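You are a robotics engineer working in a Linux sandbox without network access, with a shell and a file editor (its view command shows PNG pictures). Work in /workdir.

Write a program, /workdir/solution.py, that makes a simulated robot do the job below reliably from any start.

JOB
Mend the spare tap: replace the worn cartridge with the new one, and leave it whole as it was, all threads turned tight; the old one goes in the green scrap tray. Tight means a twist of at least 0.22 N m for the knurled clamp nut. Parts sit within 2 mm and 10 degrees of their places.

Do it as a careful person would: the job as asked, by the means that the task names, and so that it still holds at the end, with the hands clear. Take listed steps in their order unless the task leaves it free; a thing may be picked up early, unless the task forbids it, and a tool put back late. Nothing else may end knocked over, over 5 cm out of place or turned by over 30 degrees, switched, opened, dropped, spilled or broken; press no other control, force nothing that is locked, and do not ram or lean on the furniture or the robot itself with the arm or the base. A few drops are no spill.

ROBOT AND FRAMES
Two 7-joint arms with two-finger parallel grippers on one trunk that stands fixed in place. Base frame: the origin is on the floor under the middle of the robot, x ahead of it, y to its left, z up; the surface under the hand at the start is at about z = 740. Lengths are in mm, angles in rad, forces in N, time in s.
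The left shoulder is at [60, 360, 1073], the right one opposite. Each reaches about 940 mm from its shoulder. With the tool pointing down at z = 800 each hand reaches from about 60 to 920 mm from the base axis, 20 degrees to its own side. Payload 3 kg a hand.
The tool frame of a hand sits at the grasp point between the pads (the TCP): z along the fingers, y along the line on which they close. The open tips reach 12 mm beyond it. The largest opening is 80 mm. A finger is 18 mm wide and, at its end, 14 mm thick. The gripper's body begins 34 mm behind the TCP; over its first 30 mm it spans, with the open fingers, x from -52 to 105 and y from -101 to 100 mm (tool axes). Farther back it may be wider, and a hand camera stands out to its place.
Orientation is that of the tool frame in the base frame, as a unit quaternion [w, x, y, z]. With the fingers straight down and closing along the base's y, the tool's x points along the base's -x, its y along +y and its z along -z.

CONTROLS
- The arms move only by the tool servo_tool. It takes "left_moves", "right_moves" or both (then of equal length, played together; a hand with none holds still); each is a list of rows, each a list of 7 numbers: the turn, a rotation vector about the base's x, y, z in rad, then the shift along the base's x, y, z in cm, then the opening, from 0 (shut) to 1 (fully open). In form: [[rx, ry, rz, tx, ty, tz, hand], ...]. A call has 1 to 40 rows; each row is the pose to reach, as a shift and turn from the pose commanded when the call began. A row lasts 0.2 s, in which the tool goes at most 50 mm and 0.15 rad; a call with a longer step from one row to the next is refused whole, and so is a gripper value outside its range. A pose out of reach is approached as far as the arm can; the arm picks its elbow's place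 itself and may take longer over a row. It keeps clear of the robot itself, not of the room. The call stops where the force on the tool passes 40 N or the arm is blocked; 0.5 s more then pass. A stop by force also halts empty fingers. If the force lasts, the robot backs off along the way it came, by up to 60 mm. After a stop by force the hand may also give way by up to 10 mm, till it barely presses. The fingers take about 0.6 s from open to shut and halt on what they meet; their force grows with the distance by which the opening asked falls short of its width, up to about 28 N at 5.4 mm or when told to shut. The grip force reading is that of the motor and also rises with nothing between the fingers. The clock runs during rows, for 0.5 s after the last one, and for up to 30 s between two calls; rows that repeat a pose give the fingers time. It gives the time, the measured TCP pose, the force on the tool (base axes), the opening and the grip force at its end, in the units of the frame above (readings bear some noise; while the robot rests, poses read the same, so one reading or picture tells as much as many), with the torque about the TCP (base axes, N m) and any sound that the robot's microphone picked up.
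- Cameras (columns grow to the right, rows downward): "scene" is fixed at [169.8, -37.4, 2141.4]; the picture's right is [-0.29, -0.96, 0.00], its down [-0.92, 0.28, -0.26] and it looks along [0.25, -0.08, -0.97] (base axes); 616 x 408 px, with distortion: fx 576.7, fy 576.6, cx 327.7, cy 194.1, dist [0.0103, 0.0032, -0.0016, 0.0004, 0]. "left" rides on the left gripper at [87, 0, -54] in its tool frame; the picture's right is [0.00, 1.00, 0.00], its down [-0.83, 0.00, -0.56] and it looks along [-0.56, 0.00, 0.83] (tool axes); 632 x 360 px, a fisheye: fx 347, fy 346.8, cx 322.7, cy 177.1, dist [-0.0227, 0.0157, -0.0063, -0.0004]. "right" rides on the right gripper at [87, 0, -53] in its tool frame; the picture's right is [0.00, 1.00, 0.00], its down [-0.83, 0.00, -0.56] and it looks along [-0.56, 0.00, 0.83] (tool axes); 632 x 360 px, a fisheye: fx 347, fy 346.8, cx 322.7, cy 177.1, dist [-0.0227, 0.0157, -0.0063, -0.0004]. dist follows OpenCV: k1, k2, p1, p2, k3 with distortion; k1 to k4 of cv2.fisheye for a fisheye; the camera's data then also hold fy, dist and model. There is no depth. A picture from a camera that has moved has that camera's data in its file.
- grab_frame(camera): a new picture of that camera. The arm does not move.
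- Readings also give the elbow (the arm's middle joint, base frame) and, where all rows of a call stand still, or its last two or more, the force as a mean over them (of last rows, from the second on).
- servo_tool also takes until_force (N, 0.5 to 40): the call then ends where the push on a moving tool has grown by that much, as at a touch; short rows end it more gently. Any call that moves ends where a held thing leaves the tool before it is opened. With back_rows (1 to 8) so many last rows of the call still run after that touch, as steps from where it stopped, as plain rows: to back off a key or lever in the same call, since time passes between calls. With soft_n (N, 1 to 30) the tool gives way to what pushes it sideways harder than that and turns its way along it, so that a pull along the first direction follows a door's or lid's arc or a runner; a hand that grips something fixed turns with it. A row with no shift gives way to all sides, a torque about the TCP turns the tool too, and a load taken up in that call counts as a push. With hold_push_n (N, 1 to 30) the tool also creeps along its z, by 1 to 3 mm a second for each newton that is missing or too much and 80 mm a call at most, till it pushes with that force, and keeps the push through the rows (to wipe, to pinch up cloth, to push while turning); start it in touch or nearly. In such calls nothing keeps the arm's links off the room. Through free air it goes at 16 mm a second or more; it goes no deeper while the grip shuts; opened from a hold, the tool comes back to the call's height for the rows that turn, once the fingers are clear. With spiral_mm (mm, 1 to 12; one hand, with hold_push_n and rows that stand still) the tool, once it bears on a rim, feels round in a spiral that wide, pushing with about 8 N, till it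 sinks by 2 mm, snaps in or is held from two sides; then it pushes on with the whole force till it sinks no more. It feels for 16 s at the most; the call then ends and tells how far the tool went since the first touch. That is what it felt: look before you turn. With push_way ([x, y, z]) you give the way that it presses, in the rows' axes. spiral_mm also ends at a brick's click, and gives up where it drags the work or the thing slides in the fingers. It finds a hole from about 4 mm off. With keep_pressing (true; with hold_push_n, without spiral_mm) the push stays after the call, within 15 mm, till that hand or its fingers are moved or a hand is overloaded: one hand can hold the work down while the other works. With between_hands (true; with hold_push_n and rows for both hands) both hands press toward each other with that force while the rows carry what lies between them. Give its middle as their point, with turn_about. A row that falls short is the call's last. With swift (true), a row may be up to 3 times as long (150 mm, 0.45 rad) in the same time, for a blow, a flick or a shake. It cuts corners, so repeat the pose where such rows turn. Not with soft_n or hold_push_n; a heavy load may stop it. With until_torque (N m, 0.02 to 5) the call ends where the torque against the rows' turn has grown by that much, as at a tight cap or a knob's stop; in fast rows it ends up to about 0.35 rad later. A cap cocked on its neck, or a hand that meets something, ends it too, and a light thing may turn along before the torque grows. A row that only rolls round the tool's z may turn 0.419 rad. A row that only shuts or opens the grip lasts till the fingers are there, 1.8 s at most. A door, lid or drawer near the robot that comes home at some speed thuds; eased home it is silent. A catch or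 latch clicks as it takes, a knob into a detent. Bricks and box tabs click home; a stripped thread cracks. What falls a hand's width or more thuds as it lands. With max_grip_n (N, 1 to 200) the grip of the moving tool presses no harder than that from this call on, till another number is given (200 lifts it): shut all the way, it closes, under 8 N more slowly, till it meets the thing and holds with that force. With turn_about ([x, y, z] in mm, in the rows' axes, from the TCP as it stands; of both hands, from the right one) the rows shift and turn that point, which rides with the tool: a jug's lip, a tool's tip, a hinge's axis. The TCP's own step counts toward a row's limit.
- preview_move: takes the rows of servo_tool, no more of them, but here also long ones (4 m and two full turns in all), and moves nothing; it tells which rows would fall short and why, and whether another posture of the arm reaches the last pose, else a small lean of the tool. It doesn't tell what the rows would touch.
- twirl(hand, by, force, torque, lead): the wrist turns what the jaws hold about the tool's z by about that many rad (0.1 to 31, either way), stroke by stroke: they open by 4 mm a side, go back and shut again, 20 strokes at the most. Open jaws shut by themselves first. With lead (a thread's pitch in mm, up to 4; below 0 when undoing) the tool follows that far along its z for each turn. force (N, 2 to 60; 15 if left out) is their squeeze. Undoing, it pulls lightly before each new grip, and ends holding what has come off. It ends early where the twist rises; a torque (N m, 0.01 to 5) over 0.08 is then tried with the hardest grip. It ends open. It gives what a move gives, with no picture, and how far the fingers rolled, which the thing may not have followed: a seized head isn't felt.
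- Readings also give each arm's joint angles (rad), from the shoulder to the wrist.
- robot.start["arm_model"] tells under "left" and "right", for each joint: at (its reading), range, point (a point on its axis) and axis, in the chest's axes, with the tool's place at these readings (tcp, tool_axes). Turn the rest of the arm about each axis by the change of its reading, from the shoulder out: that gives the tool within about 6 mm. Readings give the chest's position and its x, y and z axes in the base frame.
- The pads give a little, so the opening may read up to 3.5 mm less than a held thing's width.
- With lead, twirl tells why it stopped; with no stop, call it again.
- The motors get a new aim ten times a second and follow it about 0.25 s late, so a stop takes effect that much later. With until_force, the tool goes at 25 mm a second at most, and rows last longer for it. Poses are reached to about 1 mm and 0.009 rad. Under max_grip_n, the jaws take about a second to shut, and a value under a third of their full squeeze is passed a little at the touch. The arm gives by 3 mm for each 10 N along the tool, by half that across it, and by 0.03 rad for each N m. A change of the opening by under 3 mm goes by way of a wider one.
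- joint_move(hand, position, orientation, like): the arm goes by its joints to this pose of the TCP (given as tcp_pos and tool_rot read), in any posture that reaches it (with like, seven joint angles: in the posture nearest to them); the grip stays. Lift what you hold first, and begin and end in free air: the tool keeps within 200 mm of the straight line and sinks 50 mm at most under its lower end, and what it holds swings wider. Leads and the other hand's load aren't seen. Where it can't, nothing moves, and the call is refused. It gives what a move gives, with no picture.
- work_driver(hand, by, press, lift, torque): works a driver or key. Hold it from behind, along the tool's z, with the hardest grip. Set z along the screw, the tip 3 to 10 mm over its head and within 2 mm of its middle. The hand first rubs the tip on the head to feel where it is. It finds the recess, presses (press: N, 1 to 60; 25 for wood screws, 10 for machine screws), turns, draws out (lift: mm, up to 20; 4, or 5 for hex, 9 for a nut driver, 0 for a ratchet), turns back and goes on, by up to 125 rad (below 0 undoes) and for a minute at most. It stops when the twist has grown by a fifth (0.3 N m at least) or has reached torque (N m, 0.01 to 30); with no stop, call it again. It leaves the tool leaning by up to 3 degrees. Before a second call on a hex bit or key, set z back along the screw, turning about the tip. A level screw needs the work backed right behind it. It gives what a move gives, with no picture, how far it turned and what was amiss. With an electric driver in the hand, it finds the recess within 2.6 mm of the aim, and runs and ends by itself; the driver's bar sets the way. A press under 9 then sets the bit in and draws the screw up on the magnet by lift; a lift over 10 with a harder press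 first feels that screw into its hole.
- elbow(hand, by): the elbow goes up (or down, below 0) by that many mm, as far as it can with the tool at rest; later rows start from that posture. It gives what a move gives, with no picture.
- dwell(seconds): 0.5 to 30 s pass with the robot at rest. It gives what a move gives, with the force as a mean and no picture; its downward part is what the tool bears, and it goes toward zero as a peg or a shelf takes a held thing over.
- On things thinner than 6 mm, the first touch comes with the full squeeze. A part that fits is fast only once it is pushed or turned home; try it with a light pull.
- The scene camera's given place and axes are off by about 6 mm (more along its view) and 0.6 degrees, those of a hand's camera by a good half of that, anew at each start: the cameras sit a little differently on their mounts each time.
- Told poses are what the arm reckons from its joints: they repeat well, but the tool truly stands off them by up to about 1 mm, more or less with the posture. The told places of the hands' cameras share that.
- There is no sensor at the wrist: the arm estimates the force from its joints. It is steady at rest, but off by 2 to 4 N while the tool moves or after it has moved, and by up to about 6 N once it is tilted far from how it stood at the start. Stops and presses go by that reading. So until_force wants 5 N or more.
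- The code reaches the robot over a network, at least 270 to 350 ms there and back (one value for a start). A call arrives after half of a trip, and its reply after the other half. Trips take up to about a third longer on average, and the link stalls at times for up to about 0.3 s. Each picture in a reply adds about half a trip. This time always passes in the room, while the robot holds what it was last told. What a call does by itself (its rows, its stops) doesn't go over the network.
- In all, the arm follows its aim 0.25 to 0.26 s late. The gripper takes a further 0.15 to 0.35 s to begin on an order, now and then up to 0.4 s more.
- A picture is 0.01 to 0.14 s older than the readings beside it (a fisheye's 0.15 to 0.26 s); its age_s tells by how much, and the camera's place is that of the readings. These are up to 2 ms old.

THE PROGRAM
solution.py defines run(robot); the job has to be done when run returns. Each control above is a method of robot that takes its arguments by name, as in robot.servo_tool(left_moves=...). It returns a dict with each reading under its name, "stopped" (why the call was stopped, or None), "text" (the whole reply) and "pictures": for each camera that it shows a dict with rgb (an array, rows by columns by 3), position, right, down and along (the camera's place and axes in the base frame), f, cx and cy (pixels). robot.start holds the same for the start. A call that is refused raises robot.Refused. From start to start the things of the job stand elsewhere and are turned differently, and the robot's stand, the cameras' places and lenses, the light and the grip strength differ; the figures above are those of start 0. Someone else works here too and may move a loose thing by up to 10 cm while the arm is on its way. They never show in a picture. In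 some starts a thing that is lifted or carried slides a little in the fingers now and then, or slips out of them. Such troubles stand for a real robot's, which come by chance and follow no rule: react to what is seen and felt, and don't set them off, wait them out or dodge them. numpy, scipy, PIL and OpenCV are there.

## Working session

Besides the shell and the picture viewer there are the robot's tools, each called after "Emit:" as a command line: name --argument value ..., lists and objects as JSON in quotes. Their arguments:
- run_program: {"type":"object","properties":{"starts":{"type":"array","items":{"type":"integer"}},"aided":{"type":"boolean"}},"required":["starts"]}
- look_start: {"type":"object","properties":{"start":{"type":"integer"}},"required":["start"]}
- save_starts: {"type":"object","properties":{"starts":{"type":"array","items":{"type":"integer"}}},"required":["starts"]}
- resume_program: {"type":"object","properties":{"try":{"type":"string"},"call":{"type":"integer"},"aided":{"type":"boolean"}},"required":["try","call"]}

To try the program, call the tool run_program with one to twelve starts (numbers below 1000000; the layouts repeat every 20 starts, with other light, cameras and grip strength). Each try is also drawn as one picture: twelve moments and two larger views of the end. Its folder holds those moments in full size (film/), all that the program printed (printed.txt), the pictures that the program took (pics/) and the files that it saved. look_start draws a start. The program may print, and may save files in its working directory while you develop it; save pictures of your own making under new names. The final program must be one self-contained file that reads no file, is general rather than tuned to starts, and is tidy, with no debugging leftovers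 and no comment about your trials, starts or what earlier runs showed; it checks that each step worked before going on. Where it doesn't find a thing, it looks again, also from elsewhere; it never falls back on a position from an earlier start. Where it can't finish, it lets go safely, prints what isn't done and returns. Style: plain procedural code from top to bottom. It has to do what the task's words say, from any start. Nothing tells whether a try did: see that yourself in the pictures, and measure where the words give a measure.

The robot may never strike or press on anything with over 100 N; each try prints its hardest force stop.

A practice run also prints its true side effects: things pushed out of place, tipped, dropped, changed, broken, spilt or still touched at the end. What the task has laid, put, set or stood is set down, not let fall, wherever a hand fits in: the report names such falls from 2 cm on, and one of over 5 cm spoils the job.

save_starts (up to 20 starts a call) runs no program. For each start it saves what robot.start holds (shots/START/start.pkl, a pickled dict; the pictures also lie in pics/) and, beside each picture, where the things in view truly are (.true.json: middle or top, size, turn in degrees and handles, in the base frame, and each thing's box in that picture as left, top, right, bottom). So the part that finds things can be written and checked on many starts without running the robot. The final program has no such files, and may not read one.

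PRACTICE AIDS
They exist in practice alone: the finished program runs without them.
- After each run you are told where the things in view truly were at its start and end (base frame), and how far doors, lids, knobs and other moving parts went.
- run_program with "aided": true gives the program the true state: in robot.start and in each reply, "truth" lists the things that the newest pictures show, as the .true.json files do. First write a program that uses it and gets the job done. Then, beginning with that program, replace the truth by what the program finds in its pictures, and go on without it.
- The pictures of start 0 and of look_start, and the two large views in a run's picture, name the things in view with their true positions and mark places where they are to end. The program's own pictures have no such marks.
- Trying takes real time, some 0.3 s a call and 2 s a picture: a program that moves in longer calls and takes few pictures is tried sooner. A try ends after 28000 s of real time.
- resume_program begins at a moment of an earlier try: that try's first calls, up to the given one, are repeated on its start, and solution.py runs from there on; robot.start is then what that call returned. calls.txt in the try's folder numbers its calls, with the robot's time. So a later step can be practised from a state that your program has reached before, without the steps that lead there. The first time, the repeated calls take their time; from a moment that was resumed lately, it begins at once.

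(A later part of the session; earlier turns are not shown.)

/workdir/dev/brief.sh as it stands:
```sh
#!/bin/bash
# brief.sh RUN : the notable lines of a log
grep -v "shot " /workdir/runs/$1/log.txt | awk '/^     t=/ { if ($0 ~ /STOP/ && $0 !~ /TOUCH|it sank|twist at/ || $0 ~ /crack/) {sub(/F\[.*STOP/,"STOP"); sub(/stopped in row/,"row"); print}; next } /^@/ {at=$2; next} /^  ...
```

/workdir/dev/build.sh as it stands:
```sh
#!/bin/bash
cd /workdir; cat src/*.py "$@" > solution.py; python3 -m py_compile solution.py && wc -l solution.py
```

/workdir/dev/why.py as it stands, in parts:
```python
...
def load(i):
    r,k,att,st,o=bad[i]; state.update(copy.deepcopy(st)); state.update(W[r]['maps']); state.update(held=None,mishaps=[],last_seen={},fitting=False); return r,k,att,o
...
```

Emit:
run_program --starts '[67,68,69,70,71,72]' --aided true

```text
start 67: the program ran to its end; ended at 471 s after 246 calls; force stops 0; side effects: none; picture: runs/043_start67/film.png
truly, at the start (base frame, mm): new cartridge middle [411.0, -82.0, 779.0], turned 1.0 degrees; spare tap lever middle [476.0, -187.0, 902.0], turned -90.0 degrees; brass dome middle [510.0, -187.0, 869.0], turned -90.0 degrees; green scrap tray top [555.0, 39.0, 744.0], turned -179.0 degrees; tap leaflet middle [725.0, -103.0, 888.0], turned -101.0 degrees; spare tap body middle [510.0, -225.0, 808.0], turned -90.0 degrees; salt cap middle [655.0, 178.0, 756.0], turned -90.0 degrees; knurled hub nut middle [565.0, 128.0, 749.0], turned -90.0 degrees; green scrap tray middle [555.0, 39.0, 754.0], turned -179.0 degrees; salt strainer middle [565.0, 198.0, 756.0], turned -90.0 degrees; pump cover middle [655.0, 273.0, 757.0], turned -90.0 degrees; blue jet middle [475.0, 158.0, 757.0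], turned -90.0 degrees; white jet middle [475.0, 203.0, 757.0], turned -90.0 degrees
truly, at the end (base frame, mm): new cartridge middle [411.0, -82.0, 779.0], turned 1.0 degrees; spare tap lever middle [527.0, -407.0, 752.0], turned -100.0 degrees; knurled clamp nut middle [509.0, -187.0, 868.0], turned 56.0 degrees; brass dome middle [550.0, -66.0, 761.0], turned -10.0 degrees; worn cartridge middle [509.0, -186.0, 868.0], turned -90.0 degrees; green scrap tray top [555.0, 39.0, 744.0], turned -179.0 degrees; spare tap body middle [509.0, -225.0, 808.0], turned -90.0 degrees; tap leaflet middle [725.0, -103.0, 888.0], turned -101.0 degrees; green scrap tray middle [555.0, 39.0, 754.0], turned -179.0 degrees; blue jet middle [435.0, 158.0, 757.0], turned -90.0 degrees; blue jet middle [475.0, 158.0, 757.0], turned -90.0 degrees; knurled hub nut middle [565.0, 128.0, 749.0], turned -90.0 degrees; white jet middle [435.0, 203.0, 757.0], turned -90.0 degrees; white jet middle [475.0, 203.0, 757.0], turned -90.0 degrees; jet holder middle [455.0, 203.0, 747.0], turned -90.0 degrees; salt strainer middle [565.0, 198.0, 756.0], turned -90.0 degrees
dome: injected drop
nut: injected drop
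nut: it slipped out of the fingers
nut: it jams
nut: the arm did not get through
nut: the arm did not get through
nut: the arm did not get through
nut: the arm did not get through
nut: the arm did not get through
nut: the arm did not get through
nut: the arm did not get through
nut: the arm did not get through
nut: the arm did not get through
nut: the arm did not get through
nut: the arm did not get through
nut: the arm did not get through
nut: the arm did not get through
nut: the arm did not get through
nut: the arm did not get through
nut: the arm did not get through
nut: the arm did not get through
nut: the arm did not get through
nut: the arm did not get through
nut: the arm did not get through
nut: the arm did not get through
Could not unscrew the clamp nut: it did not work in many tries.
Not done: unscrew the clamp nut; take off the thrust ring; put the worn cartridge in the tray; put in the new cartridge; put back the thrust ring; screw the clamp nut tight; put back the dome; put back the lever; see that the worn cartridge is still in the tray

start 68: the program ran to its end; ended at 928 s after 466 calls; force stops 0; side effects: dw jet1 tipped; dw jet5 tipped; tp lever on the floor; dw jet5 was pushed out of place; dw jet1 was pushed out of place; tp worn was dropped, not set down; picture: runs/043_start68/film.png
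truly, at the start (base frame, mm): new cartridge middle [559.0, 41.0, 779.0], turned -13.0 degrees; spare tap lever middle [426.0, -187.0, 902.0], turned -90.0 degrees; brass dome middle [460.0, -187.0, 869.0], turned -90.0 degrees; green scrap tray top [415.0, -22.0, 744.0], turned -90.0 degrees; tap leaflet middle [675.0, -239.0, 888.0], turned -79.0 degrees; spare tap body middle [460.0, -225.0, 808.0], turned -90.0 degrees; green scrap tray middle [415.0, -22.0, 754.0], turned -90.0 degrees; blue jet middle [385.0, 158.0, 757.0], turned -90.0 degrees; blue jet middle [425.0, 158.0, 757.0], turned -90.0 degrees; white jet middle [385.0, 203.0, 757.0], turned -90.0 degrees; white jet middle [425.0, 203.0, 757.0], turned -90.0 degrees
truly, at the end (base frame, mm): new cartridge middle [460.0, -187.0, 868.0], turned 90.0 degrees; spare tap lever middle [21.0, -251.0, 35.0], turned 145.0 degrees; brass dome middle [460.0, -187.0, 869.0], turned -87.0 degrees; worn cartridge middle [419.0, -33.0, 783.0], turned -62.0 degrees; green scrap tray top [415.0, -22.0, 744.0], turned -90.0 degrees; salt cap middle [605.0, 178.0, 756.0], turned -90.0 degrees; pump cover middle [605.0, 273.0, 757.0], turned -90.0 degrees; knurled hub nut middle [515.0, 128.0, 749.0], turned -90.0 degrees; salt strainer middle [515.0, 198.0, 756.0], turned -90.0 degrees; blue jet middle [474.0, 200.0, 747.0], turned 81.0 degrees; pump impeller middle [515.0, 278.0, 754.0], turned -90.0 degrees; white jet middle [421.0, 214.0, 757.0], turned -102.0 degrees; white jet middle [419.0, 241.0, 761.0], turned -179.0 degrees; blue jet middle [383.0, 168.0, 757.0], turned -87.0 degrees; jet holder middle [401.0, 213.0, 747.0], turned -87.0 degrees; white jet middle [381.0, 212.0, 757.0], turned -89.0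 degrees
dome: injected drop
old: injected drop
new: injected drop
ring: injected drop
nut: injected drop
The clamp nut holds a twist of 0.29 N m.
lever: injected drop
Could not put back the lever: the lever was not found.
Not done: put back the lever; see that the worn cartridge is still in the tray

start 69: the program ran to its end; ended at 643 s after 312 calls; force stops 0; side effects: none; picture: runs/043_start69/film.png
truly, at the start (base frame, mm): new cartridge middle [618.0, -60.0, 779.0], turned 76.0 degrees; spare tap lever middle [526.0, -187.0, 902.0], turned -90.0 degrees; brass dome middle [560.0, -187.0, 869.0], turned -90.0 degrees; green scrap tray top [515.0, -22.0, 744.0], turned -90.0 degrees; tap leaflet middle [778.0, -309.0, 888.0], turned -83.0 degrees; spare tap body middle [560.0, -225.0, 808.0], turned -90.0 degrees; blue jet middle [485.0, 158.0, 757.0], turned -90.0 degrees; blue jet middle [525.0, 158.0, 757.0], turned -90.0 degrees; green scrap tray middle [515.0, -22.0, 754.0], turned -90.0 degrees; white jet middle [485.0, 203.0, 757.0], turned -90.0 degrees; white jet middle [525.0, 203.0, 757.0], turned -90.0 degrees; jet holder middle [505.0, 203.0, 747.0], turned -90.0 degrees; white jet middle [485.0, 248.0, 757.0], turned -90.0 degrees; white jet middle [525.0, 248.0, 757.0], turned -90.0 degrees; knurled hub nut middle [615.0, 128.0, 749.0], turned -90.0 degrees; salt strainer middle [615.0, 198.0, 756.0], turned -90.0 degrees
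truly, at the end (base frame, mm): new cartridge middle [560.0, -186.0, 868.0], turned 90.0 degrees; spare tap lever middle [526.0, -186.0, 902.0], turned -91.0 degrees; brass dome middle [560.0, -186.0, 869.0], turned -75.0 degrees; worn cartridge middle [516.0, -22.0, 783.0], turned -60.0 degrees; green scrap tray top [515.0, -22.0, 744.0], turned -90.0 degrees; green scrap tray middle [515.0, -22.0, 754.0], turned -90.0 degrees; spare tap body middle [560.0, -225.0, 808.0], turned -90.0 degrees; blue jet middle [525.0, 158.0, 757.0], turned -90.0 degrees; blue jet middle [485.0, 158.0, 757.0], turned -90.0 degrees; knurled hub nut middle [615.0, 128.0, 749.0], turned -90.0 degrees; white jet middle [525.0, 203.0, 757.0], turned -90.0 degrees; white jet middle [485.0, 203.0, 757.0], turned -90.0 degrees; jet holder middle [505.0, 203.0, 747.0], turned -90.0 degrees; salt strainer middle [615.0, 198.0, 756.0], turned -90.0 degrees; tap leaflet middle [778.0, -309.0, 888.0], turned -83.0 degrees; salt cap middle [705.0, 178.0, 756.0], turned -90.0 degrees
lever: injected drop
old: injected drop
ring: injected drop
nut: injected drop
The clamp nut holds a twist of 0.41 N m.
dome: injected drop
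The tap is mended.

start 70: the program ran to its end; ended at 999 s after 441 calls; force stops 0; side effects: tp worn was dropped, not set down; tp lever was dropped, not set down; tp cartridge was dropped, not set down; pressed on wall left with the arm or base; picture: runs/043_start70/film.png
truly, at the start (base frame, mm): new cartridge middle [602.0, -148.0, 779.0], turned 116.0 degrees; spare tap lever middle [426.0, -187.0, 902.0], turned -90.0 degrees; brass dome middle [460.0, -187.0, 869.0], turned -90.0 degrees; green scrap tray top [437.0, -18.0, 744.0], turned 2.0 degrees; tap leaflet middle [729.0, -212.0, 888.0], turned -87.0 degrees; salt cap middle [605.0, 178.0, 756.0], turned -90.0 degrees; knurled hub nut middle [515.0, 128.0, 749.0], turned -90.0 degrees; green scrap tray middle [437.0, -18.0, 754.0], turned 2.0 degrees; salt strainer middle [515.0, 198.0, 756.0], turned -90.0 degrees; spare tap body middle [460.0, -225.0, 808.0], turned -90.0 degrees; blue jet middle [425.0, 158.0, 757.0], turned -90.0 degrees; pump cover middle [605.0, 273.0, 757.0], turned -90.0 degrees; white jet middle [425.0, 203.0, 757.0], turned -90.0 degrees; blue jet middle [385.0, 158.0, 757.0], turned -90.0 degrees
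truly, at the end (base frame, mm): new cartridge middle [460.0, -187.0, 868.0], turned -88.0 degrees; spare tap lever middle [426.0, -188.0, 902.0], turned -88.0 degrees; brass dome middle [459.0, -187.0, 869.0], turned -94.0 degrees; worn cartridge middle [437.0, -18.0, 783.0], turned -150.0 degrees; green scrap tray top [437.0, -18.0, 744.0], turned 2.0 degrees; green scrap tray middle [437.0, -18.0, 754.0], turned 2.0 degrees; spare tap body middle [459.0, -225.0, 808.0], turned -90.0 degrees; blue jet middle [425.0, 158.0, 757.0], turned -90.0 degrees; knurled hub nut middle [515.0, 128.0, 749.0], turned -90.0 degrees; blue jet middle [385.0, 158.0, 757.0], turned -90.0 degrees; tap leaflet middle [729.0, -212.0, 888.0], turned -87.0 degrees; white jet middle [425.0, 203.0, 757.0], turned -90.0 degrees; white jet middle [385.0, 203.0, 757.0], turned -90.0 degrees; jet holder middle [405.0, 203.0, 747.0], turned -90.0 degrees; salt strainer middle [515.0, 198.0, 756.0], turned -90.0 degrees; salt cap middle [605.0, 178.0, 756.0], turned -90.0 degrees
lever: injected drop
lever: it had fallen over
nut: injected drop
old: injected drop
new: injected drop
ring: injected drop
ring: the arm did not get through
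The clamp nut holds a twist of 0.33 N m.
dome: injected drop
The tap is mended.

start 71: the program ran to its end; ended at 616 s after 302 calls; force stops 0; side effects: none; picture: runs/043_start71/film.png
truly, at the start (base frame, mm): new cartridge middle [663.0, -28.0, 779.0], turned 104.0 degrees; spare tap lever middle [526.0, -187.0, 902.0], turned -90.0 degrees; brass dome middle [560.0, -187.0, 869.0], turned -90.0 degrees; green scrap tray top [515.0, -22.0, 744.0], turned -90.0 degrees; salt cap middle [705.0, 178.0, 756.0], turned -90.0 degrees; knurled hub nut middle [615.0, 128.0, 749.0], turned -90.0 degrees; salt strainer middle [615.0, 198.0, 756.0], turned -90.0 degrees; pump cover middle [705.0, 273.0, 757.0], turned -90.0 degrees; blue jet middle [525.0, 158.0, 757.0], turned -90.0 degrees; spare tap body middle [560.0, -225.0, 808.0], turned -90.0 degrees; white jet middle [525.0, 203.0, 757.0], turned -90.0 degrees; pump impeller middle [615.0, 278.0, 754.0], turned -90.0 degrees; blue jet middle [485.0, 158.0, 757.0], turned -90.0 degrees; white jet middle [525.0, 248.0, 757.0], turned -90.0 degrees; white jet middle [485.0, 203.0, 757.0], turned -90.0 degrees; jet holder middle [505.0, 203.0, 747.0], turned -90.0 degrees
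truly, at the end (base frame, mm): new cartridge middle [560.0, -186.0, 868.0], turned 91.0 degrees; spare tap lever middle [527.0, -187.0, 902.0], turned -88.0 degrees; brass dome middle [560.0, -186.0, 869.0], turned -52.0 degrees; worn cartridge middle [515.0, -23.0, 783.0], turned -60.0 degrees; green scrap tray top [515.0, -22.0, 744.0], turned -90.0 degrees; green scrap tray middle [515.0, -22.0, 754.0], turned -90.0 degrees; spare tap body middle [560.0, -225.0, 808.0], turned -90.0 degrees; blue jet middle [525.0, 158.0, 757.0], turned -90.0 degrees; blue jet middle [485.0, 158.0, 757.0], turned -90.0 degrees; knurled hub nut middle [615.0, 128.0, 749.0], turned -90.0 degrees; white jet middle [525.0, 203.0, 757.0], turned -90.0 degrees; white jet middle [485.0, 203.0, 757.0], turned -90.0 degrees; tap leaflet middle [831.0, -194.0, 888.0], turned -90.0 degrees; jet holder middle [505.0, 203.0, 747.0], turned -90.0 degrees; salt strainer middle [615.0, 198.0, 756.0], turned -90.0 degrees; salt cap middle [705.0, 178.0, 756.0], turned -90.0 degrees
nut: injected drop
old: injected drop
new: injected drop
The clamp nut holds a twist of 0.40 N m.
dome: injected drop
The tap is mended.

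start 72: the program ran to its end; ended at 698 s after 345 calls; force stops 0; side effects: none; picture: runs/043_start72/film.png
truly, at the start (base frame, mm): new cartridge middle [649.0, -181.0, 779.0], turned -128.0 degrees; spare tap lever middle [476.0, -187.0, 902.0], turned -90.0 degrees; brass dome middle [510.0, -187.0, 869.0], turned -90.0 degrees; green scrap tray top [465.0, -22.0, 744.0], turned -90.0 degrees; spare tap body middle [510.0, -225.0, 808.0], turned -90.0 degrees; tap leaflet middle [770.0, -286.0, 888.0], turned -93.0 degrees; blue jet middle [435.0, 158.0, 757.0], turned -90.0 degrees; green scrap tray middle [465.0, -22.0, 754.0], turned -90.0 degrees; blue jet middle [475.0, 158.0, 757.0], turned -90.0 degrees; white jet middle [435.0, 203.0, 757.0], turned -90.0 degrees
truly, at the end (base frame, mm): new cartridge middle [509.0, -186.0, 868.0], turned -90.0 degrees; spare tap lever middle [476.0, -187.0, 902.0], turned -90.0 degrees; brass dome middle [509.0, -187.0, 869.0], turned -79.0 degrees; worn cartridge middle [463.0, -24.0, 783.0], turned -60.0 degrees; green scrap tray top [465.0, -22.0, 744.0], turned -90.0 degrees; green scrap tray middle [465.0, -22.0, 754.0], turned -90.0 degrees; spare tap body middle [509.0, -225.0, 808.0], turned -90.0 degrees; blue jet middle [475.0, 158.0, 757.0], turned -90.0 degrees; blue jet middle [435.0, 158.0, 757.0], turned -90.0 degrees; knurled hub nut middle [565.0, 128.0, 749.0], turned -90.0 degrees; white jet middle [475.0, 203.0, 757.0], turned -90.0 degrees; white jet middle [435.0, 203.0, 757.0], turned -90.0 degrees; jet holder middle [455.0, 203.0, 747.0], turned -90.0 degrees; salt strainer middle [565.0, 198.0, 756.0], turned -90.0 degrees; white jet middle [475.0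, 248.0, 757.0], turned -90.0 degrees; salt cap middle [655.0, 178.0, 756.0], turned -90.0 degrees
old: injected drop
new: it slipped out of the fingers
new: injected drop
ring: injected drop
nut: injected drop
The clamp nut holds a twist of 0.29 N m.
dome: injected drop
dome: it slipped out of the fingers
lever: injected drop
The tap is mended.
```

```bash
cd /workdir && dev/build.sh; grep -n -m1 -B14 -A46 "DROP nut" runs/043_start67/log.txt | cut -c1-215
```

```text
1782 solution.py
122-     t=175 [ 508.2 -186.3  879.8] y145 t0 F[-3.6, 3.3, 0.6] Tz0.07 w49.7 g32 q[-0.   0.1  0.4  2.5 -0.1  0.5 -2.1] el=-331  
123-     t=176 [ 508.2 -186.3  879.8] y145 t0 F[-0.7, 1.0, -0.4] Tz0.17 w49.7 g32 q[-0.   0.1  0.4  2.5 -0.1  0.5 -2.1] el=-331 STOP stopped in row 3: TOUCH 
124-     t=178 [ 509.5 -186.9  880.1] y145 t0 F[0.2, -0.9, 0.3] Tz0.12 w63.4 g0 q[-0.   0.2  0.4  2.5 -0.1  0.5 -2.1] el=-331  
125-     t=181 [ 508.7 -186.5  880. ] y-55 t0 F[-0.2, 0.2, 0.0] Tz-0.23 w63.4 g0 q[ 0.3  0.1  0.   2.5 -0.   0.5  1.3] el=-317  
126-     t=182 [ 508.9 -187.5  880.1] y-55 t0 F[-1.4, -0.3, -0.3] Tz-0.19 w63.4 g0 q[ 0.3  0.1  0.   2.5 -0.   0.5  1.3] el=-317  
127-     t=184 [ 509.2 -187.3  880.2] y-55 t0 F[-1.4, -0.8, 0.3] Tz-0.16 w49.7 g32 q[ 0.3  0.1  0.   2.5 -0.   0.5  1.3] el=-317  
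128-     t=187 [ 508.  -186.1  880.8] y145 t0 F[-6.1, 2.4, 3.4] Tz0.00 w49.7 g32 q[-0.   0.1  0.4  2.5 -0.1  0.5 -2.1] el=-332  
129-     t=189 [ 508.  -186.1  880.8] y145 t0 F[-1.1, 2.3, 2.2] Tz-0.08 w49.7 g32 q[-0.   0.1  0.4  2.5 -0.1  0.5 -2.1] el=-332 STOP stopped in row 3: TOUCH 
130-     t=190 [ 509.5 -187.5  881.2] y145 t0 F[-0.8, 1.3, 1.5] Tz-0.06 w63.7 g0 q[-0.   0.1  0.4  2.5 -0.1  0.5 -2.1] el=-332  
131-     t=194 [ 508.8 -188.   881.1] y-55 t0 F[-0.3, -0.3, 1.4] Tz-0.03 w63.7 g0 q[ 0.3  0.1  0.1  2.5 -0.   0.5  1.3] el=-318  
132-     t=195 [ 509.6 -186.5  881.2] y-55 t0 F[-1.0, -1.2, 0.4] Tz0.00 w63.7 g0 q[ 0.3  0.1  0.1  2.5 -0.   0.5  1.3] el=-317  
133-     t=197 [ 508.7 -186.9  880.9] y-55 t0 F[-1.2, -0.9, 0.9] Tz0.02 w49.7 g32 q[ 0.3  0.1  0.1  2.5 -0.   0.5  1.3] el=-316  
134-     t=200 [ 508.5 -186.6  881.3] y145 t0 F[0.6, -0.6, 0.7] Tz-0.12 w49.7 g32 q[-0.   0.1  0.4  2.5 -0.1  0.5 -2.1] el=-332  
135-     t=202 [ 509.1 -186.4  889.8] y145 t0 F[-1.0, -1.2, -0.8] Tz0.05 w49.7 g33 q[-0.   0.1  0.4  2.5 -0.1  0.6 -2.1] el=-332  
136:  ** DROP nut at [ 509.1 -186.4  944.7]
137-  !! pick nut injected drop
138-@ 98 take_off nut
139-     t=207 [ 508.9 -186.6  981.5] y145 t0 F[-0.8, 0.4, 1.6] Tz-0.01 w79.9 g0 q[-0.  -0.1  0.4  2.4  0.   0.8 -2.2] el=-330  
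140-     t=212 [ 484.7 -192.9  981.6] y15 t0 F[0.3, -0.3, 1.0] Tz-0.08 w79.9 g0 q[-0.1 -0.2  0.5  2.5  0.1  0.8  0. ] el=-323  
141-     shot 18
142-     t=215 [ 508.1 -212.   980.9] y90 t0 F[-1.9, 0.7, 0.7] Tz-0.03 w79.9 g0 q[-0.  -0.1  0.4  2.4  0.1  0.8 -1.3] el=-333  
143-     shot 19
144-   search nut resting q=0.00 None  TRUE nut(c=[509.0, -187.0, 868.0] yaw 24 tilt 0) 
145-   examine nut 0.70 q=0.70 c=[ 508.5 -186.6  866.5] yaw -0.3 tilt 0.9  TRUE nut(c=[509.0, -187.0, 868.0] yaw 24 tilt 0) 1.1s
146-# pick nut
147-   plan_grasp nut cost 0.5 hand [ 508.3 -186.8  876.7] y30 lean 0 fall 0.0 0.2s
148-     t=220 [ 508.9 -186.8  980.2] y29 t0 F[-0.8, 1.0, 0.8] Tz-0.12 w62.6 g0 q[-0.1 -0.1  0.4  2.4  0.   0.8 -0.2] el=-328  
149-     t=221 [ 507.7 -187.4  921.8] y30 t0 F[0.5, -0.5, 1.6] Tz0.00 w62.6 g0 q[-0.1  0.   0.4  2.5 -0.   0.6 -0.1] el=-330  
150-     shot 20
151-   confirm body True q=0.44 c=[ 507.7 -224.9  807.7] yaw -0.2 tilt 0.0  TRUE body(c=[509.0, -225.0, 808.0] yaw -90 tilt 0) 
152-     t=225 [ 507.6 -186.6  876.7] y30 t0 F[-0.3, -0.5, 1.4] Tz-0.08 w62.6 g0 q[-0.1  0.2  0.5  2.5 -0.2  0.5 -0. ] el=-337  
153-     t=226 [ 508.  -186.8  877. ] y30 t0 F[-1.9, -0.4, 1.2] Tz0.03 w49.7 g32 q[-0.1  0.2  0.5  2.5 -0.2  0.5 -0. ] el=-337  
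154-# unscrew 
155-     t=228 [ 508.  -186.8  876.9] y30 t0 F[-0.7, -0.4, 0.9] Tz-0.02 w49.7 g32 q[-0.1  0.2  0.5  2.5 -0.2  0.5 -0. ] el=-337 STOP stopped in row 3: TOUCH 
156-     t=230 [ 508.  -186.8  876.9] y30 t0 F[-0.7, -1.1, 1.2] Tz0.00 w63.7 g0 q[-0.1  0.2  0.5  2.5 -0.2  0.5 -0. ] el=-337  
157-     t=232 [ 507.8 -186.7  876.9] y-55 t0 F[-0.9, -0.2, 1.4] Tz0.01 w63.7 g0 q[ 0.1  0.2  0.3  2.5 -0.1  0.5  1.4] el=-328  
158-     t=233 [ 507.8 -186.9  877.2] y-55 t0 F[-0.3, -0.3, 0.6] Tz-0.05 w63.7 g0 q[ 0.1  0.1  0.3  2.5 -0.1  0.5  1.4] el=-328  
159-     t=235 [ 508.1 -186.7  877.2] y-55 t0 F[-1.6, -0.6, 0.0] Tz-0.12 w50.0 g32 q[ 0.1  0.2  0.3  2.5 -0.1  0.5  1.4] el=-329  
160-     t=238 [ 508.5 -186.7  877.8] y145 t0 F[-1.2, -0.4, 1.6] Tz-0.04 w50.0 g32 q[-0.4  0.2  0.7  2.5 -0.2  0.6 -2. ] el=-356  
161-     t=240 [ 508.4 -186.8  885.6] y145 t0 F[-0.1, 0.3, -1.3] Tz0.04 w50.0 g32 q[-0.4  0.2  0.7  2.5 -0.2  0.6 -2. ] el=-352  
162-     t=245 [ 508.1 -186.8  950.3] y145 t0 F[-1.3, -0.1, -1.1] Tz-0.09 w0.0 g24 q[-0.4 -0.   0.8  2.4  0.   0.7 -2.2] el=-326 STOP stopped in row 14: the held thing left the tool 
163-  !! pick nut it slipped out of the fingers
164-@ 116 take_off nut
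165-     t=247 [ 507.8 -186.8  981.4] y145 t0 F[-1.0, 0.7, 0.9] Tz0.02 w79.9 g0 q[-0.4 -0.1  0.8  2.4  0.1  0.8 -2.2] el=-317  
166-     t=251 [ 484.1 -193.8  981.4] y15 t0 F[-1.3, 0.5, -0.6] Tz-0.06 w79.9 g0 q[-0.6 -0.3  1.   2.5  0.3  0.8 -0.1] el=-278  
167-     shot 21
168-     t=255 [ 508.2 -211.3  981.3] y90 t0 F[-1.0, 0.5, 0.9] Tz0.09 w79.9 g0 q[-0.5 -0.1  0.8  2.4  0.1  0.8 -1.3] el=-313  
169-     shot 22
170-   search nut resting q=0.17 c=[ 503.2 -191.6  789.9] yaw -134.2 tilt 170.6  TRUE nut(c=[509.0, -187.0, 868.0] yaw -136 tilt 0) 
171-   examine nut 0.72 q=0.72 c=[ 508.2 -186.7  866.3] yaw -0.2 tilt 0.5  TRUE nut(c=[509.0, -187.0, 868.0] yaw -136 tilt 0) 1.0s
172-# pick nut
173-   plan_grasp nut cost 0.5 hand [ 507.9 -186.9  876.7] y30 lean 0 fall 0.0 0.1s
174-     t=259 [ 508.2 -187.1  980.3] y30 t0 F[-0.8, -1.0, 1.6] Tz0.03 w63.0 g0 q[-0.6 -0.1  1.   2.4  0.1  0.8 -0.3] el=-307  
175-     t=261 [ 507.5 -187.4  921.7] y30 t0 F[-0.1, -0.4, 2.3] Tz-0.01 w63.0 g0 q[-0.6  0.1  1.   2.5 -0.1  0.6 -0.1] el=-343  
176-     shot 23
177-   confirm body True q=0.43 c=[ 507.7 -224.3  807.7] yaw -0.2 tilt 0.0  TRUE body(c=[509.0, -225.0, 808.0] yaw -90 tilt 0) 
178-     t=264 [ 507.5 -185.5  877. ] y30 t0 F[-1.0, -1.4, -0.3] Tz-0.05 w63.0 g0 q[-0.6  0.2  0.9  2.5 -0.4  0.6  0.1] el=-372  
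179-     t=266 [ 508.1 -186.5  876.2] y30 t0 F[-0.1, -3.8, 0.4] Tz-0.16 w50.0 g32 q[-0.6  0.2  0.9  2.5 -0.4  0.6  0.1] el=-372  
180-# unscrew 
181-     t=268 [ 508.  -186.2  876.2] y30 t0 F[-2.5, 1.0, 1.4] Tz-0.22 w50.0 g31 q[-0.6  0.2  0.9  2.5 -0.4  0.6  0.1] el=-372 STOP stopped in row 3: TOUCH 
182-     t=270 [ 508.  -186.2  876.2] y30 t0 F[-1.9, 0.8, 1.6] Tz-0.21 w63.0 g0 q[-0.6  0.2  0.9  2.5 -0.4  0.6  0.1] el=-372  
```

```bash
cd /workdir && dev/brief.sh 043_start68 170; echo; dev/brief.sh 043_start70 170
```

```text
 ** DROP dome at [ 380.2 -348.4 804.6] (@28)
 !! set_down dome injected drop (@28)
 examine dome 0.71 q=0.71 c=[ 369.4 -365.8 761. ] yaw -0 tilt 0.5 TRUE dome(c=[369, -364, 761] yaw -85 tilt 0) 2.1s
 ** DROP old at [424.3 -51.7 958.2] (@121)
 !! set_down old injected drop (@121)
 examine old 0.47 q=0.47 c=[419.7 -35. 782.2] yaw 30 tilt 0.5 TRUE old(c=[419, -33, 783] yaw -62 tilt 0) 6.4s
 ** DROP new at [530.7 -25.6 957.6] (@135)
 !! put_on new injected drop (@135)
 examine new 0.63 q=0.63 c=[530.5 -26.7 778. ] yaw 17.1 tilt 0.1 TRUE new(c=[529, -25, 779] yaw 16 tilt 0) 1.4s
 ** DROP ring at [ 460.4 -188.6 922.3] (@166)
 !! put_on ring injected drop (@166)
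 examine ring 0.64 q=0.64 c=[ 460.3 -187.8 866.3] yaw -0.2 tilt 1.1 TRUE ring(c=[460, -187, 867] yaw -89 tilt 0) 1s
 ** DROP nut at [442.8 42.4 949. ] (@183)
 !! put_on nut injected drop (@183)
 examine nut 0.60 q=0.60 c=[445.7 110.2 752.3] yaw 61.3 tilt 179.3 TRUE nut(c=[445, 112, 753] yaw 47 tilt 180) 1.3s
 plan_grasp nut None 0s
 plan_grasp nut cost 2036.9 hand [444.6 114.2 756.7] y105 lean 44 fall 4.1 0.8s
 examine nut 0.49 q=0.49 c=[355.9 79.1 764.3] yaw -8.9 tilt 88.9 TRUE nut(c=[354, 80, 765] yaw -99 tilt 90) 7.3s
 plan_grasp nut None 0s
 plan_grasp nut cost 1038.5 hand [359.3 79.9 769.2] y-14 lean 35 fall 0.6 0.7s
 t=566 [ 522.6 -351.9 959.5] y115 t0 STOP row 7: the arm was blocked (forearm on something outside) 
 ** DROP lever at [ 466.7 -216.2 935.3] (@413)
 !! put_on lever injected drop (@413)
 examine lever 0.13 q=0.13 c=[ 394.9 -178.1 783.9] yaw 89.1 tilt 76.4 TRUE lever(c=[21, -251, 35] yaw 145 tilt 129) 16.2s
 examine lever 0.11 q=0.11 c=[ 384.3 -169.1 791.7] yaw 93.8 tilt 87.1 TRUE lever(c=[21, -251, 35] yaw 145 tilt 129) 8.3s
 examine lever 09 q=09 c=[422.8 209.5 754.3] yaw -83 tilt 122.7 TRUE lever(c=[21, -251, 35] yaw 145 tilt 129) 10.3s
 examine lever 0.15 q=0.15 c=[503.2 159.5 750. ] yaw -27 tilt 171.4 TRUE lever(c=[21, -251, 35] yaw 145 tilt 129) 20.6s
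 !! locate lever the lever was not found (@423)

 ** DROP lever at [ 505.9 -262.3 939.6] (@13)
 !! set_down lever injected drop (@13)
 examine lever 0.13 q=0.13 c=[ 424.4 -186.1 900.6] yaw 5.2 tilt 1.6 TRUE lever(c=[538, -225, 769] yaw -152 tilt 89) 7.1s
 examine lever 0.14 q=0.14 c=[ 394.4 -177.5 783.6] yaw 90.1 tilt 76.6 TRUE lever(c=[538, -225, 769] yaw -152 tilt 89) 14.8s
 examine lever 0.55 q=0.55 c=[ 538.2 -225. 768. ] yaw -117.6 tilt 88.6 TRUE lever(c=[538, -225, 769] yaw -152 tilt 89) 12.2s
 plan_grasp lever None 0s
 plan_grasp lever cost 2007.9 hand [ 557.4 -220.5 762.8] y22 lean 23 fall 0.5 0.4s
 examine lever 0.64 q=0.64 c=[ 543.5 -363.6 749.7] yaw -162.2 tilt 89.1 TRUE lever(c=[544, -363, 751] yaw -177 tilt 89) 2.5s
 examine lever 0.63 q=0.63 c=[ 548.5 -384.2 751.2] yaw -159.1 tilt 0.2 TRUE lever(c=[549, -384, 752] yaw 111 tilt 0) 2.6s
 !! pick lever it had fallen over (@59)
 ** DROP nut at [ 459.2 -186.9 936.4] (@92)
 !! pick nut injected drop (@92)
 examine nut 0.75 q=0.75 c=[ 459.3 -186.9 866.9] yaw 0.1 tilt 0.2 TRUE nut(c=[460, -187, 868] yaw 26 tilt 0) 1.1s
 check_grasp nut False q=0.52 c=[ 460.7 -187.6 940.6] yaw 115.2 tilt 1.4 TRUE nut(c=[460, -187, 940] yaw -133 tilt 0) 
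 ** DROP old at [ 451.7 -130.5 958.1] (@179)
 !! set_down old injected drop (@179)
 examine old 0.54 q=0.54 c=[ 450.4 -123.7 813.2] yaw 14.3 tilt 0.3 TRUE old(c=[451, -124, 814] yaw -78 tilt 0) 5.2s
 confirm new False q=0.67 c=[ 600.3 -148.9 779. ] yaw 26 tilt 0 TRUE new(c=[602, -148, 779] yaw 116 tilt 0) 
 ** DROP new at [ 572.8 -156.2 957.7] (@210)
 !! put_on new injected drop (@210)
 examine new 0.64 q=0.64 c=[ 549.5 -162.3 778.6] yaw 15.4 tilt 0.2 TRUE new(c=[550, -162, 779] yaw 108 tilt 0) 1.4s
 ** DROP ring at [ 495.1 -115.5 936.4] (@244)
 !! put_on ring injected drop (@244)
 examine ring 0.81 q=0.81 c=[ 485.4 -134.8 778.8] yaw -0 tilt 0.5 TRUE ring(c=[486, -135, 779] yaw -70 tilt 0) 1.2s
 plan_grasp ring None 0.1s
 plan_grasp ring cost 1012.6 hand [ 486.4 -133.1 790.4] y60 lean 44 fall 0 0.9s
 t=617 [ 357.6 -420. 981.4] y108 t45 STOP row 13: the arm was blocked (forearm on something outside) 
 t=619 [ 356.1 -424.2 981.6] y107 t45 STOP row 2: the arm was blocked (forearm on something outside) 
 !! set_down ring the arm did not get through (@253)
 ** DROP dome at [539.1 -26.7 897.2] (@365)
 !! put_on dome injected drop (@365)
 examine dome 0.67 q=0.67 c=[540.3 -26.6 760.8] yaw 0 tilt 0.6 TRUE dome(c=[541, -26, 761] yaw -90 tilt 0) 1.7s
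 plan_grasp lever None 0s
 plan_grasp lever cost 1001 hand [ 567.7 -376.9 754.6] y21 lean 0 fall 0 0.3s
```

```bash
cd /workdir && sed -n '183,235p' runs/043_start67/log.txt | cut -c1-235; python3 - <<'EOF'
import pickle,numpy as np
S=pickle.load(open('/workdir/shots/0/start.pkl','rb')); print(np.round(S['arm_model']['right']['range'],2))
EOF
```

```text
     t=272 [ 507.2 -185.6  877.1] y-55 t0 F[-0.9, -2.1, 0.9] Tz-0.16 w63.0 g0 q[-0.3  0.2  0.6  2.5 -0.2  0.5  1.5] el=-348  
     t=273 [ 508.8 -186.3  875.5] y-55 t0 F[0.0, -1.3, 1.7] Tz-0.18 w63.0 g0 q[-0.3  0.2  0.6  2.5 -0.2  0.5  1.5] el=-347  
     t=275 [ 508.7 -186.4  875.5] y-55 t0 F[0.7, -1.2, 1.7] Tz-0.23 w50.0 g32 q[-0.3  0.2  0.6  2.5 -0.2  0.5  1.5] el=-347  
     t=278 [ 508.2 -185.9  876.8] y137 t0 F[-0.5, -1.0, -0.7] Tz0.02 w50.0 g32 q[-0.9  0.5  1.2  2.4 -0.7  0.7 -1.5] el=-440 STOP stopped in row 10: the arm was blocked (forearm on something outside) 
     t=280 [ 508.4 -186.1  877. ] y137 t0 F[-0.3, -0.4, 0.0] Tz-0.03 w64.1 g0 q[-0.9  0.5  1.2  2.4 -0.7  0.7 -1.5] el=-438  
     t=282 [ 507.5 -186.2  926.9] y137 t0 F[0.3, -0.8, 1.1] Tz-0.03 w64.1 g0 q[-1.1  0.4  1.5  2.4 -0.6  0.8 -1.6] el=-438  
  !! unscrew  it jams
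  !! pick nut it jams
@ 134 take_off nut
     t=283 [ 507.1 -185.8  939.6] y137 t0 F[-0.7, 0.6, 1.4] Tz-0.03 w79.9 g0 q[-1.2  0.4  1.6  2.4 -0.6  0.8 -1.6] el=-440 STOP stopped in row 2: the arm was blocked 
     t=284 [ 507.1 -185.3  940.2] y137 t0 F[-0.7, 1.2, 2.0] Tz0.08 w79.9 g0 q[-1.2  0.4  1.6  2.4 -0.6  0.8 -1.6] el=-440 STOP stopped in row 2: the arm was blocked (forearm on something outside) 
     t=286 [ 507.9 -187.1  927. ] y137 t0 F[0.8, 0.8, 1.2] Tz-0.04 w79.9 g0 q[-1.1  0.4  1.5  2.4 -0.6  0.8 -1.6] el=-437  
  !! examine body the arm did not get through
  !! locate body the arm did not get through
@ 137 take_off nut
     t=287 [ 508.2 -186.9  939.3] y137 t0 F[-0.8, -0.1, 1.5] Tz-0.11 w79.9 g0 q[-1.2  0.4  1.5  2.4 -0.6  0.8 -1.6] el=-439 STOP stopped in row 2: the arm was blocked 
     t=288 [ 507.3 -184.5  946.3] y137 t1 F[-1.1, -1.0, 0.9] Tz-0.02 w79.9 g0 q[-1.2  0.4  1.6  2.4 -0.6  0.8 -1.6] el=-440 STOP stopped in row 2: the arm was blocked 
     t=290 [ 507.3 -187.6  926.4] y137 t0 F[0.2, -1.0, 2.4] Tz-0.10 w79.9 g0 q[-1.1  0.4  1.5  2.4 -0.6  0.8 -1.6] el=-437  
  !! examine body the arm did not get through
  !! locate body the arm did not get through
@ 140 take_off nut
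     t=291 [ 506.9 -186.5  942.5] y137 t1 F[-0.5, 0.2, 1.3] Tz-0.11 w79.9 g0 q[-1.2  0.4  1.6  2.4 -0.6  0.8 -1.6] el=-439 STOP stopped in row 3: the arm was blocked 
     t=292 [ 506.6 -185.4  945.6] y138 t1 F[0.6, -1.2, 0.8] Tz-0.06 w79.9 g0 q[-1.2  0.4  1.6  2.4 -0.6  0.8 -1.6] el=-440 STOP stopped in row 2: the arm was blocked 
     t=294 [ 507.1 -188.1  926.2] y137 t0 F[-0.9, 0.3, 0.3] Tz0.09 w79.9 g0 q[-1.1  0.4  1.5  2.4 -0.6  0.8 -1.6] el=-436  
  !! examine body the arm did not get through
  !! locate body the arm did not get through
@ 143 take_off nut
     t=295 [ 506.4 -187.   945.6] y137 t1 F[-1.0, 0.6, 1.5] Tz0.06 w79.9 g0 q[-1.2  0.4  1.6  2.4 -0.5  0.8 -1.6] el=-440 STOP stopped in row 3: the arm was blocked 
     t=296 [ 505.8 -185.7  946.8] y137 t1 F[-0.9, 0.0, 2.3] Tz-0.01 w79.9 g0 q[-1.2  0.4  1.6  2.4 -0.5  0.8 -1.6] el=-439 STOP stopped in row 2: the arm was blocked (forearm on something outside) 
     t=298 [ 506.9 -189.6  925.8] y137 t0 F[-0.7, 0.6, 0.3] Tz0.06 w79.9 g0 q[-1.1  0.4  1.5  2.4 -0.6  0.8 -1.6] el=-436  
  !! examine body the arm did not get through
  !! locate body the arm did not get through
@ 146 take_off nut
     t=300 [ 506.6 -186.8  949.6] y138 t1 F[-1.4, 0.8, 1.1] Tz-0.15 w79.9 g0 q[-1.3  0.4  1.6  2.4 -0.5  0.8 -1.6] el=-439 STOP stopped in row 3: the arm was blocked 
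     t=301 [ 506.9 -186.2  950.8] y138 t1 F[-1.7, 0.2, 0.1] Tz-0.21 w79.9 g0 q[-1.3  0.4  1.6  2.4 -0.5  0.8 -1.6] el=-439 STOP stopped in row 2: the arm was blocked (forearm on something outside) 
     t=302 [ 506.7 -190.6  925.2] y137 t1 F[-0.7, -0.7, 2.1] Tz-0.01 w79.9 g0 q[-1.1  0.4  1.5  2.4 -0.6  0.8 -1.6] el=-435  
  !! examine body the arm did not get through
  !! locate body the arm did not get through
@ 149 take_off nut
     t=304 [ 506.2 -189.   948.4] y138 t1 F[-2.5, 0.4, -0.2] Tz-0.09 w79.9 g0 q[-1.3  0.4  1.6  2.4 -0.5  0.8 -1.6] el=-439 STOP stopped in row 3: the arm was blocked 
     t=305 [ 505.2 -187.7  950.3] y138 t1 F[-1.4, 1.6, 0.2] Tz-0.08 w79.9 g0 q[-1.3  0.4  1.6  2.4 -0.5  0.8 -1.6] el=-440 STOP stopped in row 2: the arm was blocked (forearm on something outside) 
     t=307 [ 507.4 -191.6  924.8] y138 t1 F[0.4, -0.5, 0.6] Tz0.01 w79.9 g0 q[-1.1  0.4  1.5  2.4 -0.6  0.8 -1.6] el=-434  
  !! examine body the arm did not get through
  !! locate body the arm did not get through
@ 152 take_off nut
     t=308 [ 507.4 -190.1  952.3] y138 t1 F[-0.6, -1.2, 0.3] Tz-0.13 w79.9 g0 q[-1.3  0.4  1.6  2.4 -0.5  0.8 -1.6] el=-440 STOP stopped in row 3: the arm was blocked 
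     t=310 [ 506.6 -189.2  953.4] y138 t1 F[-0.5, -1.2, 0.6] Tz-0.27 w79.9 g0 q[-1.3  0.4  1.6  2.4 -0.5  0.8 -1.6] el=-440 STOP stopped in row 2: the arm was blocked (forearm on something outside) 
     t=311 [ 507.8 -192.3  924.9] y138 t1 F[0.0, 0.5, 0.1] Tz-0.06 w79.9 g0 q[-1.1  0.4  1.5  2.4 -0.6  0.8 -1.6] el=-432  
  !! examine body the arm did not get through
  !! locate body the arm did not get through
@ 155 take_off nut
     t=313 [ 506.8 -189.7  960.6] y138 t1 F[-0.8, 0.0, 1.0] Tz0.04 w79.9 g0 q[-1.3  0.3  1.7  2.4 -0.5  0.8 -1.7] el=-426 STOP stopped in row 3: the arm was blocked (forearm on something outside) 
     t=315 [ 506.1 -187.8  985.5] y138 t1 F[0.0, 0.0, 0.5] Tz-0.05 w79.9 g0 q[-1.4  0.4  1.8  2.4 -0.5  0.9 -1.7] el=-441 STOP stopped in row 2: the arm was blocked (forearm on something outside) 
[[-2.86  2.86]
 [-1.73  1.73]
 [-2.86  2.86]
 [ 0.1   3.04]
 [-2.86  2.86]
 [-0.58  3.12]
 [-3.65  2.08]]
```

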